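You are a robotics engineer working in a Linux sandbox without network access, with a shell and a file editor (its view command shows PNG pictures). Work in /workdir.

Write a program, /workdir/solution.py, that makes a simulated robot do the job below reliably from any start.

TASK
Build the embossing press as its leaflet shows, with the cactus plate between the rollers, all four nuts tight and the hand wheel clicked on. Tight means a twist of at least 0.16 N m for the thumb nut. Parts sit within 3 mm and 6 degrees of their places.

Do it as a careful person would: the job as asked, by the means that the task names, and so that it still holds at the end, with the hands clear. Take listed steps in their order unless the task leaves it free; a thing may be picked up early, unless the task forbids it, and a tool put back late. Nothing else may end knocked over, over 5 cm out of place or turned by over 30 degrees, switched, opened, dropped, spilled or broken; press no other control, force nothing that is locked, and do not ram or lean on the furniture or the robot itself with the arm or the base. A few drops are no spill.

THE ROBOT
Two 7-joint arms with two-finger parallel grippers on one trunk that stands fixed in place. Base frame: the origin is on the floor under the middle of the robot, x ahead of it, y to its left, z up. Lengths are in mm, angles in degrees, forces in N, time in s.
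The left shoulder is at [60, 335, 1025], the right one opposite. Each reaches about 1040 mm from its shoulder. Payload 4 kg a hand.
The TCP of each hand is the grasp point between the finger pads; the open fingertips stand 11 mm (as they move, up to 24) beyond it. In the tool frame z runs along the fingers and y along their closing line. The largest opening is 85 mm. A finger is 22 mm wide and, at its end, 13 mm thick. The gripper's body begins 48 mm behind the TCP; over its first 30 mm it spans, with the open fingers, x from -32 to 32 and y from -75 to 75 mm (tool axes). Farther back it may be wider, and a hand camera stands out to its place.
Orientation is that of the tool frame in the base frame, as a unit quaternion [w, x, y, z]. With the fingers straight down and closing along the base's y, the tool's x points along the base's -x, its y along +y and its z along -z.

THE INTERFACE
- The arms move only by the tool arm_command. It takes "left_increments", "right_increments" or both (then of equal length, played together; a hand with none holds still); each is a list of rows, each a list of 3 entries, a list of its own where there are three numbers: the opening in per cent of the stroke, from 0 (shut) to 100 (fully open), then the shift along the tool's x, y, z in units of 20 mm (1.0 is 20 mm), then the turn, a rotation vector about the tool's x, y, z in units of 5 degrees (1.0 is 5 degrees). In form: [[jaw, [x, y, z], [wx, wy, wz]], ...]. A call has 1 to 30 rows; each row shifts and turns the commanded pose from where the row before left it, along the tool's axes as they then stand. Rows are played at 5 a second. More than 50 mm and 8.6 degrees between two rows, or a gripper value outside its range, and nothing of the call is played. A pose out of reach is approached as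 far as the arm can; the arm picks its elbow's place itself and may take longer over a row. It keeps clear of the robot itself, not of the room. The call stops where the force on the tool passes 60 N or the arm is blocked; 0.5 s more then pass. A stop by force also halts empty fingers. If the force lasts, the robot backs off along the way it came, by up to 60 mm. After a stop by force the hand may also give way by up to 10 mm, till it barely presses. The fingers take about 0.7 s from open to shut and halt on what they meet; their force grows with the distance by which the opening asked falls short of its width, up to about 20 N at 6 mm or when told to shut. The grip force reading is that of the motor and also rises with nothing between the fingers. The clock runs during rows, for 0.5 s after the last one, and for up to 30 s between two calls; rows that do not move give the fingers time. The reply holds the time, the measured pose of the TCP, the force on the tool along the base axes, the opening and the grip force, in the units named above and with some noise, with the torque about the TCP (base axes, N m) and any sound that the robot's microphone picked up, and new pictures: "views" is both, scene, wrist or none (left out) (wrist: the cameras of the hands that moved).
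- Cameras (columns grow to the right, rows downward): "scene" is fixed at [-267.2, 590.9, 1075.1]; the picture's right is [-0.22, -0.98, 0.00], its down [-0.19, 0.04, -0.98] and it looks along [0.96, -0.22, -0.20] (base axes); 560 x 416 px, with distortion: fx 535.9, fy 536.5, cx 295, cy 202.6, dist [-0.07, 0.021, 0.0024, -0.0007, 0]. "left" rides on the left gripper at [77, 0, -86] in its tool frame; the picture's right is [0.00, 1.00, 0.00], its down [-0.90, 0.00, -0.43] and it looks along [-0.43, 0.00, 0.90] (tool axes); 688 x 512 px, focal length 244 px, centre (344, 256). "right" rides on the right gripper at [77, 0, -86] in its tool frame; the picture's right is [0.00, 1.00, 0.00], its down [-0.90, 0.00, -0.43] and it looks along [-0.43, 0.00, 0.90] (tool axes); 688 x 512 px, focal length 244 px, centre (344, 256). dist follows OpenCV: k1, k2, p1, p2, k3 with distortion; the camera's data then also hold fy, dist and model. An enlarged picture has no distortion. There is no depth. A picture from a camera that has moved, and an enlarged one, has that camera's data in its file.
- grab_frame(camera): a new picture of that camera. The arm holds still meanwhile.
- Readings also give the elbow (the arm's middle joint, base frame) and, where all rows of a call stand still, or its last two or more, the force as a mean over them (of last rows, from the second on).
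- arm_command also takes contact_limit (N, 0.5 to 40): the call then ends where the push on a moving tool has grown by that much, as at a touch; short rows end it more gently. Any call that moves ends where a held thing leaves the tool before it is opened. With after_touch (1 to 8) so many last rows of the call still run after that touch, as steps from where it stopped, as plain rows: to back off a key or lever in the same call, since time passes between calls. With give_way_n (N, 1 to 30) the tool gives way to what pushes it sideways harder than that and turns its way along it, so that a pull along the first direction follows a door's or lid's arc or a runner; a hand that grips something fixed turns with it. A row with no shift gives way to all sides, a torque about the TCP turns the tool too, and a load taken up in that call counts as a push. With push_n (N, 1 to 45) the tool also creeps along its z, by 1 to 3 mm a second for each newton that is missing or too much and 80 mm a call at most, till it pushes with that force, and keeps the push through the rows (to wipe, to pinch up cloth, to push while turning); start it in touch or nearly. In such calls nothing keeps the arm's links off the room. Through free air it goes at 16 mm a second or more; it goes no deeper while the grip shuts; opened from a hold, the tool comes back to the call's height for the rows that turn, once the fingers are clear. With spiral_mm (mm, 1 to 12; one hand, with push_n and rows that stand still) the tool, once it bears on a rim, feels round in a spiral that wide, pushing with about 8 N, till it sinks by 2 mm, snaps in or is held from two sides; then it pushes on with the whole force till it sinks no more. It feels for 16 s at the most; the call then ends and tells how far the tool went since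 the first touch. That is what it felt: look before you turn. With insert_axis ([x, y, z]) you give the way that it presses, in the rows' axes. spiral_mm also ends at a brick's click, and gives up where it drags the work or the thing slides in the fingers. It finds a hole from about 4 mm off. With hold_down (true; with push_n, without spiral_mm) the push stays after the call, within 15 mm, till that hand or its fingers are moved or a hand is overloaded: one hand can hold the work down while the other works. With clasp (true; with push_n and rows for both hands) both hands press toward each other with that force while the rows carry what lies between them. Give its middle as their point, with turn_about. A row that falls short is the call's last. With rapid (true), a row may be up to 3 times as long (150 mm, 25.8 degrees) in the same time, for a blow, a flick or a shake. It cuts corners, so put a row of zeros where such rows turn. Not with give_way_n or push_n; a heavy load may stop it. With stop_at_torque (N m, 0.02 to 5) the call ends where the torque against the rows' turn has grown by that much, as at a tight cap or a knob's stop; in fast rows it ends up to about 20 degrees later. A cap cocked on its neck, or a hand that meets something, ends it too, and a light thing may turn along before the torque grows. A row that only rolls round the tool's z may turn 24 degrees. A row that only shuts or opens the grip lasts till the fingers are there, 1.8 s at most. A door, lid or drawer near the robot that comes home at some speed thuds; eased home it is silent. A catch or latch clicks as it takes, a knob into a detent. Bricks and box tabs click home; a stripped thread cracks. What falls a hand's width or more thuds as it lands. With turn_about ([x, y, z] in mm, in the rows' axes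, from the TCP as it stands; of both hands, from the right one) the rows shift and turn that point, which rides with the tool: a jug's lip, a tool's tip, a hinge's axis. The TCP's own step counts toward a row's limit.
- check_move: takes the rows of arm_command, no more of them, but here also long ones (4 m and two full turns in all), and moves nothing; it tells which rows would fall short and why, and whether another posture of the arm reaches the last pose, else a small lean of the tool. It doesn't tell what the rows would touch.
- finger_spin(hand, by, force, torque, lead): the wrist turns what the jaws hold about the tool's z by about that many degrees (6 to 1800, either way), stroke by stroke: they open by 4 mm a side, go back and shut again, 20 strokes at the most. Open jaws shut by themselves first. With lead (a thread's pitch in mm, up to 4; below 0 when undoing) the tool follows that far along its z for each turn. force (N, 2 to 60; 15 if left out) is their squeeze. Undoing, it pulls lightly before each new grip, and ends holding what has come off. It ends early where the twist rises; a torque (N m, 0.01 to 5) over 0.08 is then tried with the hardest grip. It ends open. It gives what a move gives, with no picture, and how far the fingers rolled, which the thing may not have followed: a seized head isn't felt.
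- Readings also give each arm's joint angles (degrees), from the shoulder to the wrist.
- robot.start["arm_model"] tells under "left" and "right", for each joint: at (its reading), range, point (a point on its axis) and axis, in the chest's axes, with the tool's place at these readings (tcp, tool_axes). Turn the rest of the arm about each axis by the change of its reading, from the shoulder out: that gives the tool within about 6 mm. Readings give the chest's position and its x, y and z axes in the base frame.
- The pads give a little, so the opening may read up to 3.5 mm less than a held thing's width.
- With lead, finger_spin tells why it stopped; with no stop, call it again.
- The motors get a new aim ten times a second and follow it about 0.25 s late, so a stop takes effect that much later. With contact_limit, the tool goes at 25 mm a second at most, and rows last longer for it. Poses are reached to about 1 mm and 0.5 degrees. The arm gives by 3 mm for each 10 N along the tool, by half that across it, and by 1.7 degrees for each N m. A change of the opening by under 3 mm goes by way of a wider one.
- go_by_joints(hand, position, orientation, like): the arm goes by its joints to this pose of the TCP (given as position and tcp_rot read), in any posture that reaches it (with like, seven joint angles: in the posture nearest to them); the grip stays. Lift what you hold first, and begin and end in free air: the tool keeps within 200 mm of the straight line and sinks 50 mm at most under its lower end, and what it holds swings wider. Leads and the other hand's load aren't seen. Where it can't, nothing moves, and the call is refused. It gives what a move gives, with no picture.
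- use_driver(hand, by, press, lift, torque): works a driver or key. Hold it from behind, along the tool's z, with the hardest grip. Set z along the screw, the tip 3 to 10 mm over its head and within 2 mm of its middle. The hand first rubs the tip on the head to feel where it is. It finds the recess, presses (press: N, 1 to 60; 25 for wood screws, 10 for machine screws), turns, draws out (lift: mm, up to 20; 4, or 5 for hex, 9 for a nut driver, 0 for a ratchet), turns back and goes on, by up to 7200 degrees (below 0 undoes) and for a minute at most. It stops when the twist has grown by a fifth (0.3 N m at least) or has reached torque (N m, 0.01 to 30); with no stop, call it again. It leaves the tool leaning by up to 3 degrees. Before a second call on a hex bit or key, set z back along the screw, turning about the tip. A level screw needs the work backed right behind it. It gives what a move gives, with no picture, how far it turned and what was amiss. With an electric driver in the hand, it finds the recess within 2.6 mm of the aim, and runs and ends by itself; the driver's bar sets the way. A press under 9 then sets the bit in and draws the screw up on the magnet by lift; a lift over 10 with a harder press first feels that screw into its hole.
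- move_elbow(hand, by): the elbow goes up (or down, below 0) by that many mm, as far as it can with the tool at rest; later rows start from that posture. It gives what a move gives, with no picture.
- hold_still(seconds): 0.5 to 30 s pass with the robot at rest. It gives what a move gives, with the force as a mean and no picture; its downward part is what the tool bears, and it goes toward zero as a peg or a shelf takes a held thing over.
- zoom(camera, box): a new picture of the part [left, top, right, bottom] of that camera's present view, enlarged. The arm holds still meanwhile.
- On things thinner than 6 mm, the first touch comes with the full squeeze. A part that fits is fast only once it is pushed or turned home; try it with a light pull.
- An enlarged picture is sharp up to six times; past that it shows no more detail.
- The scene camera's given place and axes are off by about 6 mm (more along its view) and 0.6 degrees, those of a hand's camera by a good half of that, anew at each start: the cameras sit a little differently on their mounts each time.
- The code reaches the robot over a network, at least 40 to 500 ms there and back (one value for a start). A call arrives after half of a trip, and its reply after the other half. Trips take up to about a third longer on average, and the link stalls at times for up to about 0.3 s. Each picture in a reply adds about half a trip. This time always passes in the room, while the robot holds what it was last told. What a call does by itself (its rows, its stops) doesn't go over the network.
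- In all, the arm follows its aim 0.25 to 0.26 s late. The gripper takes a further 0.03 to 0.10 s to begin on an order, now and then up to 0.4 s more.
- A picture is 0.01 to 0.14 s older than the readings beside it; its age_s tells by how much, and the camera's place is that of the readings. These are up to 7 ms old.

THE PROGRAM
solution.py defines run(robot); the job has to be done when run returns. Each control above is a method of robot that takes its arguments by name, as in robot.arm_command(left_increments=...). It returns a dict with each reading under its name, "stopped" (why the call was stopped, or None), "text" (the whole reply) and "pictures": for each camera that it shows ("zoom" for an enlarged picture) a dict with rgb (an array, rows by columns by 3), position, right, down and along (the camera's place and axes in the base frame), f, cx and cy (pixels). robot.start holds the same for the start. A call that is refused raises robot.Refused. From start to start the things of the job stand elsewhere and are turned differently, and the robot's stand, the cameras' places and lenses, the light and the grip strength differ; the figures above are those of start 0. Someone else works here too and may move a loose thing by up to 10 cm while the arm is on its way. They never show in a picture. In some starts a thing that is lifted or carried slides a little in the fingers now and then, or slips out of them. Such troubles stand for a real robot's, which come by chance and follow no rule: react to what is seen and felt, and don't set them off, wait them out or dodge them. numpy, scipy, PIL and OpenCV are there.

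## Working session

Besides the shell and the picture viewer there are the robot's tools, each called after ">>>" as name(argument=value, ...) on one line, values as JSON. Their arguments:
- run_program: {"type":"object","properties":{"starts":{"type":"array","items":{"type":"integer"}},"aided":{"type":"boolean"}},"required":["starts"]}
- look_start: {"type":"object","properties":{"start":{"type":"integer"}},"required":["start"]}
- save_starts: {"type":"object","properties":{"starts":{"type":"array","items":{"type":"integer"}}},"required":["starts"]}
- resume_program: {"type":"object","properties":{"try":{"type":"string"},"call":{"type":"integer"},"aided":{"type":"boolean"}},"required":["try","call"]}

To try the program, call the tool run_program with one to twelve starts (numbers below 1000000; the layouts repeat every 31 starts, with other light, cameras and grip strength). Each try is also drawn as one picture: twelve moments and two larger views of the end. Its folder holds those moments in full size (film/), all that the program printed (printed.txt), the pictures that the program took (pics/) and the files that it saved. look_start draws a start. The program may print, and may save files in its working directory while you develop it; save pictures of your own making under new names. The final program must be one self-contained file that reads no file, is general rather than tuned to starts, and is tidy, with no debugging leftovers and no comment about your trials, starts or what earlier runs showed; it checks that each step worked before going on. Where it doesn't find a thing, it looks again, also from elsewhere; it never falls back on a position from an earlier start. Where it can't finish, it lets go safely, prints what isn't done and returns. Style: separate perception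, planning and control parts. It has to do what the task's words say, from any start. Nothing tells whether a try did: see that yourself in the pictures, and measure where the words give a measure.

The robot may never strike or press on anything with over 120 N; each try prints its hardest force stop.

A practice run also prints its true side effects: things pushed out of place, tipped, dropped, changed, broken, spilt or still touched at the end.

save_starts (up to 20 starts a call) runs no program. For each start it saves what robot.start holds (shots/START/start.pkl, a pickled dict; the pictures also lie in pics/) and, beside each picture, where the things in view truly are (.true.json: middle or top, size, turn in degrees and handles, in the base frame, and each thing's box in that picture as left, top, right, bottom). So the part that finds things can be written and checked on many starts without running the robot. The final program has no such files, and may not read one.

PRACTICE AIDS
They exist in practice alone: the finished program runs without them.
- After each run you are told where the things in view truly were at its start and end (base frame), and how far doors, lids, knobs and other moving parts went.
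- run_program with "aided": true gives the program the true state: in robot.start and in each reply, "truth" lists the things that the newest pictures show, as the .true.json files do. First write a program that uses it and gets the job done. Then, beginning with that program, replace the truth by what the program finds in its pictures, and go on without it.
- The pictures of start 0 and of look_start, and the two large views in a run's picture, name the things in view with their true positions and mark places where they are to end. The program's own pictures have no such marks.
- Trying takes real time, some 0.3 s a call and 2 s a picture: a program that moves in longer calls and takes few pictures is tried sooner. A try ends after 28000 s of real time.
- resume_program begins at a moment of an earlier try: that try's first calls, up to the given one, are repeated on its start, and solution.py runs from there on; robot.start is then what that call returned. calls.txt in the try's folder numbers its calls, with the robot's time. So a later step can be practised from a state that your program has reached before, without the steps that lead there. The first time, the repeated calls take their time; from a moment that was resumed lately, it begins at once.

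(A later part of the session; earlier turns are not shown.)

```bash
cd /workdir; ls; wc -l src/*.py dev/*.py; cat src/00_geometry.py src/10_models.py
```

```text
dev
pics
runs
shots
solution.py
src
start0
view
   203 src/00_geometry.py
   257 src/10_models.py
   235 src/20_view.py
   405 src/30_scene.py
   182 src/40_planning.py
   185 src/50_grips.py
   124 src/60_arm.py
   141 src/65_lookout.py
   199 src/70_job.py
    65 dev/base.py
     8 dev/build.py
    20 dev/evalplan.py
    31 dev/evalscene.py
    51 dev/lib.py
    46 dev/log.py
   102 dev/meas.py
    17 dev/sheet.py
     5 dev/v.py
    20 dev/zs.py
  2296 total
"""Builds the embossing press of the leaflet with a two-armed robot.

The file has five parts: geometry, the models of the things, perception, planning and control.
Lengths are in mm and angles in degrees. A pose is a 4 x 4 matrix. Once the press's frame has been
found, all is given in its axes: x to the right as seen from its front, y to its back and z up from
the bench top.
"""
import functools
import itertools
from dataclasses import dataclass

import cv2
import numpy as np
from scipy.spatial import ConvexHull
from scipy.spatial.transform import Rotation

# ======================================================================================
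# Geometry
# ======================================================================================

X, Y, Z = np.eye(3)
SIGNS = (1, -1)


def unit(vectors):
    return vectors / (np.linalg.norm(vectors, axis=-1, keepdims=True) + 1e-12)


def length(vector):
    return float(np.linalg.norm(vector))


def pose(origin=(0, 0, 0), axes=np.eye(3)):
    """A pose, or a stack of poses from stacked axes."""
    matrix = np.zeros(np.shape(axes)[:-2] + (4, 4))
    matrix[..., :3, :3], matrix[..., :3, 3], matrix[..., 3, 3] = axes, origin, 1
    return matrix


def shift(x=0.0, y=0.0, z=0.0):
    return pose((x, y, z))


def rotation(vector):
    """The matrix of a rotation vector given in degrees."""
    return cv2.Rodrigues(np.radians(np.asarray(vector, float)))[0]


def rotation_vector(matrix):
    return Rotation.from_matrix(matrix[:3, :3]).as_rotvec(degrees=True)


def turn(axis, degrees):
    return pose(axes=rotation(axis * degrees))


def inverse(matrix):
    return pose(-matrix[:3, 3] @ matrix[:3, :3], matrix[:3, :3].T)


def apply(matrix, points):
    return np.asarray(points, float) @ matrix[:3, :3].T + matrix[:3, 3]


def moved(matrix, offset):
    return pose(matrix[:3, 3] + offset, matrix[:3, :3])


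def dot(a, b):
    return (a * b).sum(-1)


def arctan(y, x):
    return np.degrees(np.arctan2(y, x))


def angle(a, b):
    return arctan(np.linalg.norm(np.cross(a, b), axis=-1), dot(a, b))


def swing(a, b):
    """The shortest rotation, as a vector in degrees, that takes direction a to direction b."""
    return unit(np.cross(a, b)) * angle(a, b)


def heading(vector):
    return arctan(vector[..., 1], vector[..., 0])


def difference(a, b):
    """How far apart two poses are, in mm and in degrees."""
    return length(a[:3, 3] - b[:3, 3]), length(rotation_vector(a[:3, :3].T @ b[:3, :3]))


def between(a, b, share):
    """The pose at a share of the straight way from a to b."""
    step = inverse(a) @ b
    return a @ pose(share * step[:3, 3], rotation(share * rotation_vector(step)))


def interpolate(start, goal, stride, arc=6.0):
    """Evenly spaced poses after start up to goal, no farther apart than the stride and the arc."""
    distance, degrees = difference(start, goal)
    count = int(np.ceil(max(1, distance / stride, degrees / arc)))
    return [between(start, goal, (k + 1) / count) for k in range(count)]


class Shape:
    """A rigid thing made of convex pieces, with the edges that a camera sees on it."""

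    def __init__(self, spacing=3.0):
        self.spacing = spacing
        self.pieces, self.faces, self.colours, self.barrels = [], [], [], []
        self.points, self.tangents = np.zeros((0, 3)), np.zeros((0, 3))

    def piece(self, corners, colour):
        corners = np.array(corners, float)
        self.pieces.append(corners)
        self.faces.append(np.unique(ConvexHull(corners).equations.round(5), axis=0))
        self.colours.append(colour)
        return self

    def _edge(self, points, tangents):
        self.points = np.vstack([self.points, points])
        self.tangents = np.vstack([self.tangents, np.broadcast_to(tangents, points.shape)])

    def _along(self, a, b):
        count = max(1, round(length(b - a) / self.spacing) - 1)
        return a + np.linspace(0, 1, count + 2)[1:-1, None] * (b - a)

    def line(self, *corners):
        for a, b in itertools.pairwise(np.array(corners, float)):
            self._edge(self._along(a, b), unit(b - a))
        return self

    def ring(self, centre, axis, radius):
        spokes = self._spokes(axis, max(12, round(6.3 * radius / self.spacing)))
        self._edge(centre + radius * spokes, np.cross(axis, spokes))
        return self

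    @staticmethod
    def _spokes(axis, count):
        angles = np.arange(count) * 2 * np.pi / count
        return np.outer(np.cos(angles), np.roll(axis, 1)) + np.outer(np.sin(angles), np.roll(axis, 2))

    def box(self, xs, ys, zs, colour, edges=True):
        corners = np.array(list(itertools.product(xs, ys, zs)), float)
        for a, b in itertools.combinations(corners, 2):
            if edges and np.count_nonzero(a - b) == 1:
                self.line(a, b)
        return self.piece(corners, colour)

    def cylinder(self, centre, axis, radius, span, colour, rims=(True, True)):
        ends = [np.array(centre, float) + s * axis for s in span]
        for end, rim in zip(ends, rims):
            if rim:
                self.ring(end, axis, radius)
        self.barrels.append((self._along(*ends), axis, radius))
        return self.piece(np.vstack([end + radius * self._spokes(axis, 16) for end in ends]), colour)

    def corners(self):
        return np.vstack(self.pieces)

    def cloud(self):
        """Points all over the surface."""
        patches = []
        for corners in self.pieces:
            for a, b, c in corners[ConvexHull(corners).simplices]:
                count = int(max(length(a - b), length(b - c), length(c - a)) / self.spacing) + 2
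                s, t = np.indices((count, count)).reshape(2, -1) / (count - 1)
                patches.append((a + np.outer(s, b - a) + np.outer(t, c - a))[s + t < 1.001])
        points = np.vstack([self.corners, *patches])
        return points[np.unique(np.round(points / self.spacing), axis=0, return_index=True)[1]]

    def _planes(self):
        most = max(len(faces) for faces in self.faces)
        return np.array([np.resize(faces, (most, 4)) for faces in self.faces])

    def hides(self, points, eye, margin=-0.25):
        """Which points the shape, grown by the margin, hides from the eye."""
        normals, offsets = self._planes[..., :3], self._planes[..., 3:] - margin
        near, far = normals @ points.T + offsets, (normals @ eye)[..., None] + offsets
        crossing = near / (near - far + 1e-9)
        enters = np.where(far < near, crossing, 0).max(1)
        leaves = np.where(far > near, crossing, 1).min(1)
        return (np.maximum(enters, 0) < np.minimum(leaves, 1)).any(0)

    def edges(self, eye):
        """Points and tangents of the edges and outlines that are in view of the eye."""
        points, tangents = [self.points], [self.tangents]
        for spine, axis, radius in self.barrels:
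            out = eye - spine[0] - axis * ((eye - spine[0]) @ axis)
            lean = min(1.0, radius / length(out))
            for sign in SIGNS:
                spoke = lean * unit(out) + sign * np.sqrt(1 - lean ** 2) * np.cross(axis, unit(out))
                points.append(spine + radius * spoke)
                tangents.append(np.broadcast_to(axis, spine.shape))
        points, tangents = np.vstack(points), np.vstack(tangents)
        seen = ~self.hides(points, eye)
        return points[seen], tangents[seen]


# ======================================================================================
# Models of the things
# ======================================================================================

# The frame is bolted to the bench, so the bench's edges are given in the press's axes. Walls stand
# at its right end and behind it.
BENCH_HEIGHT = 740.0
BENCH_FRONT, BENCH_BACK, BENCH_RIGHT = -135.0, 360.0, 396.0
STUDS = [(x, y) for y in (40, -40) for x in (-29, 29)]


def frame_shape():
    shape = Shape(6.0).box((-100, 100), (-50.3, 50.3), (0, 10), "teal")
    for s in SIGNS:
        shape.box((100 * s, 120 * s), (-12, 12), (0, 4.5), "teal", edges=False)
        shape.box((36 * s, 80 * s), (-14, 14), (10, 43), "teal")
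        for x in (44, 72):
            shape.cylinder((x * s, 0, 0), Z, 2.5, (43, 48.6), "steel", (False, False))
        for t in SIGNS:
            shape.box((10.4 * s, 42 * s), (34 * t, 46 * t), (10, 75), "teal")
            shape.cylinder((29 * s, 40 * t, 0), Z, 3, (75, 96), "steel", (False, False))
    return shape


def block_shape():
    shape = Shape(2.5).box((-10, 10), (-6.4, 6.4), (-16, 5.5), "gold", edges=False)
    for s in SIGNS:
        shape.box((-14, 14), (6.4 * s, 9.5 * s), (-15, 5.5), "gold", edges=False)
        cheek = [(5.3, 5.5), (5.3, 13), (7.2, 16)]
        shape.piece([(x * s, y, z) for x, z in cheek + [(10, 16), (10, 5.5)] for y in (-9.5, 9.5)], "gold")
        shape.line((7.2 * s, -9.5, 16), (7.2 * s, 9.5, 16)).line((10 * s, -6.4, 16), (10 * s, 6.4, 16))
        shape.line((-5.3, 9.5 * s, 5.5), (5.3, 9.5 * s, 5.5))
        for t in SIGNS:
            shape.box((10 * s, 14 * s), (6.4 * t, 9.5 * t), (5.5, 16), "gold", edges=False)
            shape.line(*[(x * s, 9.5 * t, z) for x, z in cheek + [(14, 16), (14, -13)]])
            shape.line((14 * s, 9.5 * t, 16), (14 * s, 6.4 * t, 16), (14 * s, 6.4 * t, -13))
            shape.line((14 * s, 6.4 * t, 16), (10 * s, 6.4 * t, 16))
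    return shape


def roller_shape(colour, front_end):
    shape = Shape().cylinder((0, 0, 0), Y, 13, (-28.5, 28.5), colour, (False, False))
    shape.ring(-30 * Y, Y, 11.5).ring(30 * Y, Y, 11.5)
    shape.cylinder((0, 0, 0), Y, 5, (30, 53), "steel", (False, True))
    shape.cylinder((0, 0, 0), Y, 5, (max(front_end, -56), -30), "steel", (True, False))
    if front_end < -56:
        shape.cylinder((0, 0, 0), Y, 4, (front_end + 1.5, -56), "steel", (False, False))
        shape.ring(front_end * Y, Y, 2.6)
    return shape


def slab_shape(size, colour, holes=(), radius=0.0):
    shape = Shape().box(*[(-s / 2, s / 2) for s in size], colour)
    for x, s in itertools.product(holes, SIGNS):
        shape.ring(np.array([x, 0, s * size[2] / 2]), Z, radius)
    return shape


def nut_shape():
    shape = Shape(2.0).cylinder((0, 0, 0), Z, 12, (-4, 6.2), "black")
    shape.cylinder((0, 0, 0), Z, 8.5, (-7, -4), "black", (True, False))
    return shape.ring(7 * Z, Z, 3.3).ring(-7 * Z, Z, 3.3)


def wheel_shape():
    shape = Shape().cylinder((0, 0, 0), Y, 27.3, (-6.2, 6.2), "red")
    return shape.cylinder((0, 0, 0), Y, 10.5, (6.2, 14.75), "red", (False, True))


def board_shape():
    """The neighbouring kit's board, with room for the cacti and blossoms that stand on it."""
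    shape = Shape(8.0).box((-60, 60), (-90, 90), (-11, 11), "wood")
    shape.box((-55, 55), (-85, 0), (11, 28), None, edges=False)
    return shape.box((-55, 50), (-5, 85), (11, 122), None, edges=False)


def leaflet_shape():
    shape = Shape(10.0).line((-210, 46, 80), (-210, 0, 0), (210, 0, 0), (210, 46, 80))
    return shape.piece([(x, y, z) for x in (-210, 210) for y, z in ((0, 0), (153, 265), (200, 0))], "white")


@dataclass(frozen=True)
class Pinch:
    """A pair of faces that the pads can bear on: their normal, the width between them and their extent.

    The grip may be moved along the faces to each of the offsets. The bite is how far the fingertips
    reach past the point that they aim at.
    """
    axis: int
    width: float
    spans: tuple
    offsets: tuple = ((0, 0, 0),)
    least_bite: float = -8.0


@dataclass(eq=False)
class Kind:
    """A kind of thing, modelled as it sits in the press.

    girth: the least width of a patch of its colour that is worth a closer look.
    rests: the ways it can lie, the usual one first, as its upward axis and its middle's height.
    flips: the axes about which a half turn leaves it the same; round_axis: any turn does.
    near_flip: an axis about which a half turn leaves it only nearly the same.
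    """
    name: str
    shape: Shape
    colour: str
    girth: float
    rests: list
    count: int = 1
    pinches: tuple = ()
    flips: tuple = ()
    round_axis: np.ndarray = None
    near_flip: np.ndarray = None
    headings: tuple = (-180, 180)

    def radius(self):
        shown = [corners for corners, colour in zip(self.shape.pieces, self.shape.colours) if colour]
        return float(np.linalg.norm(np.vstack(shown), axis=1).max())

    def symmetries(self):
        flips = [np.eye(4)] + [turn(axis, 180) for axis in self.flips]
        if self.round_axis is None:
            return np.array(flips)
        return np.array([flip @ turn(self.round_axis, a) for flip in flips for a in range(0, 360, 15)])

    def lowest(self, place):
        """How far the thing's lowest point is above the bench."""
        return float(apply(place, self.shape.corners)[:, 2].min())

    def nearest(self, place, other):
        """The pose that puts the thing at the same place and is turned least from another pose."""
        same = min(place @ self.symmetries, key=lambda turned: difference(turned, other)[1])
        if self.round_axis is None:
            return same
        tilt = swing(other[:3, :3] @ self.round_axis, same[:3, :3] @ self.round_axis)
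        return pose(same[:3, 3], rotation(tilt) @ other[:3, :3])

    def squared(self, place):
        """The same place, with a round thing's x axis turned level."""
        if self.round_axis is None or abs(place[2, :3] @ self.round_axis) > 0.999:
            return place
        level_x = unit(np.cross(place[:3, :3] @ self.round_axis, Z)) @ place[:3, :3]
        return place @ turn(self.round_axis, arctan(level_x @ np.cross(self.round_axis, X), level_x @ X))


FRAME = frame_shape()
UNKNOWN_LEFT = Shape(15.0).box((-600, -340), (-100, 110), (0, 135), None, edges=False)
UNKNOWN_BACK_LEFT = Shape(15.0).box((-900, -400), (130, BENCH_BACK), (0, 265), None, edges=False)
UNKNOWN_BACK = Shape(15.0).box((-400, BENCH_RIGHT), (130, BENCH_BACK), (0, 265), None, edges=False)


def spread(axis, *distances):
    return tuple(tuple(d * axis) for d in sorted({sign * d for d in distances for sign in SIGNS}))


ROLLER_PINCH = Pinch(0, 26, ((0, 0), (-28, 28), (-4, 4)), spread(Y, 0, 8, 16), 4)
BLOCK = Kind("bearing block", block_shape(), "gold", 10, [(Z, 16), (Y, 9.5), (X, 14), (-Z, 16)], 4,
             (Pinch(1, 19, ((-14, 14), (0, 0), (-15, 16))), Pinch(0, 28, ((0, 0), (-9.5, 9.5), (-15, 16)))), (Z,))
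STEEL_ROLLER = Kind("steel roller", roller_shape("steel", -72), "steel", 15, [(Z, 21), (Z, 13)], 1,
                    (ROLLER_PINCH,), round_axis=Y, near_flip=Z)
BLACK_ROLLER = Kind("black roller", roller_shape("black", -53), "black", 17, [(Z, 21), (Z, 13)], 1,
                    (ROLLER_PINCH,), (Z,), Y)
FEED_TABLE = Kind("feed table", slab_shape((80, 54, 6), "slate", (-14, 14), 3.5), "slate", 17, [(Z, 3)], 2,
                  (Pinch(1, 54, ((-40, 40), (0, 0), (-3, 3)), spread(X, 0, 7, 14, 24)),
                   Pinch(0, 80, ((0, 0), (-27, 27), (-3, 3)), spread(Y, 0, 8, 16))), (X, Y, Z))
PLATE = Kind("cactus plate", slab_shape((170, 52, 6), "cream"), "cream", 24, [(Z, 19), (Z, 3)], 1,
             (Pinch(1, 52, ((-85, 85), (0, 0), (-3, 3)), spread(X, 0, 20, 40, 58, 66)),))
CAP_BAR = Kind("cap bar", slab_shape((84, 16, 10), "gold", (-29, 29), 3.6), "gold", 7, [(Z, 5), (Y, 8)], 2,
               (Pinch(1, 16, ((-42, 42), (0, 0), (-5, 5)), spread(X, 0, 10, 20, 28)),
                Pinch(2, 10, ((-42, 42), (-8, 8), (0, 0)), spread(X, 0, 20))), (X, Y, Z))
NUT = Kind("thumb nut", nut_shape(), "black", 9, [(Z, 7), (-Z, 7), (X, 12)], 4,
           (Pinch(0, 24, ((0, 0), (-4, 4), (-4, 6)), spread(Y, 0, 4, 8)),), round_axis=Z, near_flip=X)
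WHEEL = Kind("hand wheel", wheel_shape(), "red", 9, [(Z, 31), (Y, 7), (-Y, 14.75)], 1,
             (Pinch(0, 55, ((0, 0), (-6, 6), (-8, 8)), least_bite=7),), round_axis=Y, near_flip=Z)
PARTS = [PLATE, WHEEL, BLACK_ROLLER, FEED_TABLE, CAP_BAR, BLOCK, NUT, STEEL_ROLLER]
LEAFLET = Kind("leaflet", leaflet_shape(), "white", 0, [(Z, 0)], 2)
BOARD = Kind("garden board", board_shape(), "wood", 45, [(Z, 11)], headings=(-9, 10))


@dataclass(eq=False)
class Step:
    """A step of the leaflet. The part comes in straight, first meets the press at the entry and is last
    looked at from the standoff; both are distances from its seat."""
    name: str
    kind: Kind
    seat: np.ndarray
    entry: float
    standoff: float
    way_in: tuple = (0, 0, -1)

    def before_seat(self, distance):
        return moved(self.seat, -distance * np.array(self.way_in))


SIDES = (("back", 40), ("front", -40))
STEPS = [*[Step(f"lower {side} block", BLOCK, shift(0, y, 26), 65, 74) for side, y in SIDES],
         Step("steel roller", STEEL_ROLLER, shift(0, 0, 36.5), 10.5, 52),
         *[Step(f"upper {side} block", BLOCK, shift(0, y, 58), 33, 42) for side, y in SIDES],
         *[Step(f"{side} feed table", FEED_TABLE, shift(x, 0, 46), 5.6, 15) for side, x in (("right", 58), ("left", -58))],
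         Step("cactus plate", PLATE, shift(0, 0, 52.5), 2, 32),
         Step("black roller", BLACK_ROLLER, shift(0, 0, 68.5), 10.5, 20),
         *[Step(f"{side} cap bar", CAP_BAR, shift(0, y, 80), 21, 28) for side, y in SIDES],
         *[Step(f"thumb nut {k + 1}", NUT, shift(x, y, 92), 11, 19) for k, (x, y) in enumerate(STUDS)],
         Step("hand wheel", WHEEL, shift(0, -70.75, 36.5), 16, 24, (0, 1, 0))]


# The hand, in the tool's axes.

CAMERA = pose((77, 0, -86), np.array([[0, 1, 0], [-0.9022, 0, -0.4313], [-0.4313, 0, 0.9022]]).T)
FULL_GAP = 85.4


def fingertip(gap):
    """How far beyond the grasp point the fingertips stand at this opening."""
    return np.sqrt(57.15 ** 2 - (gap / 2 - 4.9) ** 2) - 32.0


@functools.cache
def hand_boxes(gap):
    """The fingers, the gripper and the arm's last links as boxes: pairs of a pose and half sizes."""
    def box(xs, ys, zs):
        spans = np.array([xs, ys, zs], float)
        return pose(spans.mean(1)), abs(spans[:, 1] - spans[:, 0]) / 2

    def link(start, end, half_x, half_thickness):
        start, end = np.array([0, *start], float), np.array([0, *end], float)
        along = unit(end - start)
        return (pose((start + end) / 2, np.array([X, np.cross(along, X), along]).T),
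                np.array([half_x, half_thickness, length(end - start) / 2]))

    tip, half = fingertip(gap), gap / 2
    boxes = []
    for s in SIGNS:
        boxes += [box((-11, 11), (half * s, (half + 8) * s), (tip - 38, tip)),
                  box((-11, 11), ((half + 6) * s, (half + 13.5) * s), (tip - 45, tip - 4)),
                  box((-14, 14), ((half + 4) * s, (half + 32) * s), (tip - 60, tip - 40)),
                  link(((half + 8) * s, tip - 43), (12.7 * s, -83), 19.5, 6),
                  box((-14, 14), (min(half + 20, 58) * s, 76 * s), (-97, -34))]
    return boxes + [box((-32, 32), (-40, 40), (-90, -47)),
                    box((-56, 45), (-46, 46), (-150, -76)),
                    box((45, 98), (-30, 30), (-150, -78)),
                    box((-48, 92), (-48, 48), (-250, -150))]


@functools.cache
def hand_shape(gap):
    """What the hand's own camera sees of the gripper."""
    shape = Shape().box((-21, 21), (-30, 30), (-88, -45), "hand", edges=False)
    for place, half in hand_boxes(gap)[:10]:
        shape.piece(apply(place, list(itertools.product(*zip(-half, half)))), "hand")
    return shape
```

```bash
cd /workdir; cat src/20_view.py
```

```text
# ======================================================================================
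# Perception: pictures and model fitting
# ======================================================================================

class View:
    """A picture and its camera's pose. A hand's camera has a mount, its pose in the tool's axes."""

    def __init__(self, picture, camera, mount=None, gap=FULL_GAP):
        self.pose, self.mount, self.gap = camera, mount, gap
        self.focal = float(picture["f"])
        self.centre = np.array([picture["cx"], picture["cy"]]) - 0.5
        self.rgb = np.asarray(picture["rgb"])
        self.size = np.array(self.rgb.shape[1::-1])
        if "dist" in picture:
            lens = np.array([[self.focal, 0, self.centre[0]], [0, self.focal, self.centre[1]], [0, 0, 1]])
            self.rgb = cv2.undistort(self.rgb, lens, np.array(picture["dist"], float))
        self.colours = None

    @property
    def eye(self):
        return self.pose[:3, 3]

    def log(self):
        return cv2.GaussianBlur(np.log(self.rgb.astype(np.float32) + 10), (0, 0), 0.9)

    def project(self, points):
        local = apply(inverse(self.pose), points)
        return local[..., :2] / np.maximum(local[..., 2:], 1.0) * self.focal + self.centre

    def pixel_size(self, point):
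        return (point - self.eye) @ self.pose[:3, 2] / self.focal

    @property
    def bench_pixel(self):
        """The size of a pixel on the bench, in the middle of the picture."""
        return self.pixel_size(self.cast(self.size / 2, 0))

    def slide(self, point, height):
        """The point at a height over the bench that the camera sees in the same place as this one."""
        return self.cast(self.project(point), height)

    def cast(self, pixels, height):
        """Where the rays through the pixels meet a level plane."""
        flat = (np.asarray(pixels, float) - self.centre) / self.focal
        rays = np.concatenate([flat, np.ones_like(flat[..., :1])], -1) @ self.pose[:3, :3].T
        return self.eye + rays * (height - self.eye[2]) / np.minimum(rays[..., 2:], -1e-3)

    def sample(self, image, points, outside=0.0):
        pixels = self.project(points).astype(np.float32)
        rows = pixels.reshape(len(pixels), -1, 2)
        values = cv2.remap(image, rows, None, cv2.INTER_LINEAR, borderValue=(outside,) * 3)
        return values.reshape(pixels.shape[:-1] + image.shape[2:])

    def outline(self, shape, place, colour=None):
        """The shape's pieces, of one colour or all, as polygons in the picture."""
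        polygons = []
        for corners, own in zip(shape.pieces, shape.colours):
            if colour in (None, own):
                pixels = np.clip(self.project(apply(place, corners)), -9000, 9000)
                polygons.append(cv2.convexHull(pixels.astype(np.float32))[:, 0])
        return polygons

    def clear(self):
        """1 where the picture shows the room and 0 where it shows the hand itself."""
        if self.mount is None:
            return np.ones(self.size[::-1], np.float32)
        hand = covered(self, [(hand_shape(round(self.gap)), self.pose @ inverse(self.mount))])
        reach = 2 * round(self.focal * 0.012) + 1
        return 1 - cv2.dilate(hand, np.ones((reach, reach), np.uint8))


def paint(polygons, size, origin=0.0):
    image = np.zeros(size[::-1], np.uint8)
    for polygon in polygons:
        cv2.fillConvexPoly(image, np.round((polygon - origin) * 8).astype(np.int32), 1, cv2.LINE_8, 3)
    return image.astype(np.float32)


def covered(view, solids):
    """1 where the view shows one of the solids, given as pairs of a shape and a pose."""
    return paint([polygon for shape, place in solids for polygon in view.outline(shape, place)], view.size)


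SEARCH = np.linspace(-1, 1, 41)


def edge_candidates(view, shape, place, reach, blockers):
    """Looks for the picture's edges across each of the shape's, within reach.

    Gives the shape's edge points, the directions across them and, for each step of the search, the
    offset in mm of the edge found there and its clarity, which is 0 where there is none.
    """
    points, tangents = shape.edges(apply(inverse(place), view.eye))
    points, tangents = apply(place, points), tangents @ place[:3, :3].T
    across = np.cross(tangents, unit(points - view.eye))
    keep = np.linalg.norm(across, axis=1) > 0.25
    if keep.any():
        keep &= view.sample(view.clear, points) > 0.99
    for other, other_place in blockers:
        local = inverse(other_place)
        keep &= ~other.hides(apply(local, points), apply(local, view.eye), margin=0.3)
    points, tangents, across = points[keep], tangents[keep], unit(across[keep])
    if not len(points):
        return points, across, *np.zeros((2, 0, len(SEARCH)))

    pixel = max(view.pixel_size(place[:3, 3]), 0.12)
    step = max(reach, 4 * pixel) * (SEARCH[1] - SEARCH[0])
    span = max(1, round(1.2 * pixel / step))
    steps = np.arange(-21 - span, 22 + span) * step
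    sideways = np.array([-1, 0, 1]) * min(2 * pixel, shape.spacing / 3)
    grid = (points[:, None, None] + steps[None, :, None, None] * across[:, None, None]
            + sideways[None, None, :, None] * tangents[:, None, None])
    profile = view.sample(view.log, grid, np.nan).mean(2)
    contrast = np.nan_to_num(np.linalg.norm(profile[:, 2 * span:] - profile[:, :-2 * span], axis=2))
    before, top, after = contrast[:, :-2], contrast[:, 1:-1], contrast[:, 2:]
    offsets = steps[span + 1:-span - 1] + step * np.clip((before - after) / (2 * (before - 2 * top + after) - 1e-9), -1, 1)
    strength = np.maximum(top - 0.04, 0) * ((top > before) & (top >= after))
    return points, across, offsets, strength / (strength + 0.2)


@dataclass
class Fit:
    place: np.ndarray
    support: float
    count: int
    mount: np.ndarray


READING_SLACK = np.array([0.6, 0.6, 0.6, 0.08, 0.08, 0.08])
MOUNT_SLACK = np.array([3.0, 3.0, 4.0, 0.7, 0.7, 0.7])
FREE = (30, 30, 30, 30, 30, 30)
LEVEL = (30, 30, 0.2, 0.2, 0.2, 30)


def nudge(state):
    return pose(state[:3], rotation(state[3:]))


def likelihoods(offsets, clarity, expected, width):
    return clarity * np.exp(-0.5 * ((offsets - expected[:, None]) / width[:, None]) ** 2)


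def vote(rows, offsets, clarity, slack, reach, noise):
    """The shift of the shape, within reach and slack, that brings most of its edges onto the picture's."""
    width = np.maximum(reach / 8, noise)
    stations = np.linspace(-reach, reach, 17)
    table = np.array([likelihoods(offsets, clarity, np.full(len(rows), s), width).max(1) for s in stations])
    trials = np.array(list(itertools.product(*[stations[2:-2] if s > reach / 2 else [0.0] for s in slack[:3]])))
    expected = np.round(trials @ rows[:, :3].T * 8 / reach).astype(int) + 8
    votes = table[np.clip(expected, 0, 16), np.arange(len(rows))].sum(1)
    return trials[(votes * (1 - 0.05 * np.linalg.norm(trials, axis=1) / reach)).argmax()]


def fit(shape, guess, views, reaches, slack=FREE, axes=np.eye(3), blockers=(), calibrate=False):
    """Moves the shape from the guess till its edges lie on those of the pictures.

    The slack tells how far, in mm and degrees along the given axes, the guess may be off. With
    several views each camera's pose may give within the noise of its reading; with calibrate, the
    seat of the camera on its mount is found too. The support is the share of edges that were found.
    """
    def jacobian(points, across, origin, frame):
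        return np.hstack([across @ frame, np.radians(np.cross(points - origin, across) @ frame)])

    def placed():
        return pose(guess[:3, 3] + axes @ state[0, :3], rotation(axes @ state[0, 3:]) @ guess[:3, :3])

    slacks = np.array([slack, MOUNT_SLACK if calibrate else [1e-3] * 6]
                      + [READING_SLACK if len(views) > 1 else [1e-3] * 6] * len(views), float)
    stiffness, state = slacks.ravel() ** -2, np.zeros(slacks.shape)
    support, count = 0.0, 0
    for stage, reach in enumerate(reaches):
        place, terms = placed(), []
        for k, view in enumerate(views):
            recorded = view.pose
            view.pose = recorded @ nudge(state[1] + state[2 + k])
            points, across, offsets, clarity = edge_candidates(view, shape, place, reach, blockers)
            rows = np.zeros((len(points), *state.shape))
            rows[:, 0] = jacobian(points, across, place[:3, 3], axes)
            rows[:, 1] = rows[:, 2 + k] = -jacobian(points, across, view.eye, view.pose[:3, :3])
            noise = np.full(len(points), max(0.35, 0.8 * view.pixel_size(place[:3, 3])))
            terms.append((rows.reshape(len(points), state.size), offsets, clarity, noise))
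            view.pose = recorded
        rows, offsets, clarity, noise = (np.concatenate(column) for column in zip(*terms))
        step, count = np.zeros(state.size), len(rows)
        if stage == 0 and reach > 2 and count:
            step[:3] = vote(rows, offsets, clarity, slack, reach, noise)
        for share in (0.35, 0.3, 0.25, 0.2, 0.15, 0.12):
            width = np.maximum(share * reach, noise)
            shares = likelihoods(offsets, clarity ** 2, rows @ step, width)
            total = shares.sum(1) + 1e-9
            weights = total / (total + 0.05) / width ** 2
            step = np.linalg.solve(rows.T @ (rows * weights[:, None]) + np.diag(stiffness),
                                   rows.T @ (weights * (shares * offsets).sum(1) / total) - stiffness * state.ravel())
        state += step.reshape(state.shape)
        found = likelihoods(offsets, np.minimum(3 * clarity, 1), rows @ step, 1.3 * noise)
        support = found.max(1, initial=0).sum() / (count + 3)
    return Fit(placed(), float(support), count, nudge(state[1]))


def teal_pixels(view):
    red, green, blue = np.moveaxis(view.log, 2, 0)
    return ((green - red > 0.22) & (blue - red > 0.15) & (green - blue > -0.15)).astype(np.float32)


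def find_frame(views):
    """The press frame's rough pose, or None. The views' axes are the robot's, raised to the bench top."""
    cell = 5.0
    xs, ys = np.meshgrid(np.arange(100, 1150, cell), np.arange(-900, 900, cell), indexing="ij")
    layers = []
    for height in (8, 35):
        points = np.stack([xs, ys, np.full_like(xs, height)], -1)
        teal = sum(view.sample(teal_pixels(view) * view.clear, points) for view in views)
        seen = sum(view.sample(view.clear, points) for view in views)
        layers.append(((teal - 2 * (seen - teal)) / np.maximum(seen, 1.5)).astype(np.float32))
    u, v = (np.indices((51, 51)) - 25) * cell
    best = (0.25, None)
    for yaw in range(0, 180, 3):
        x, y = abs(rotation(-yaw * Z)[:2, :2] @ [u.ravel(), v.ravel()]).reshape(2, 51, 51)
        sections = [(x < 100) & (y < 50), (x > 36) & (x < 80) & (y < 14) | (x > 10) & (x < 42) & (abs(y - 40) < 6)]
        score = sum(share * cv2.filter2D(layer, -1, section / section.sum())
                    for share, layer, section in zip((0.7, 0.3), layers, sections))
        peak = np.unravel_index(score.argmax(), score.shape)
        if score[peak] > best[0]:
            best = (score[peak], shift(xs[peak], ys[peak]) @ turn(Z, yaw))
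    place = best[1]
    if place is None:
        return None
    if place[:2, 1] @ place[:2, 3] < 0:
        place = place @ turn(Z, 180)
    fits = [fit(FRAME, place @ turn(Z, yaw), [view], (10, 5, 3, 2), LEVEL) for yaw in (-3, 0, 3) for view in views]
    return max(fits, key=lambda found: found.support * min(found.count, 300)).place
```

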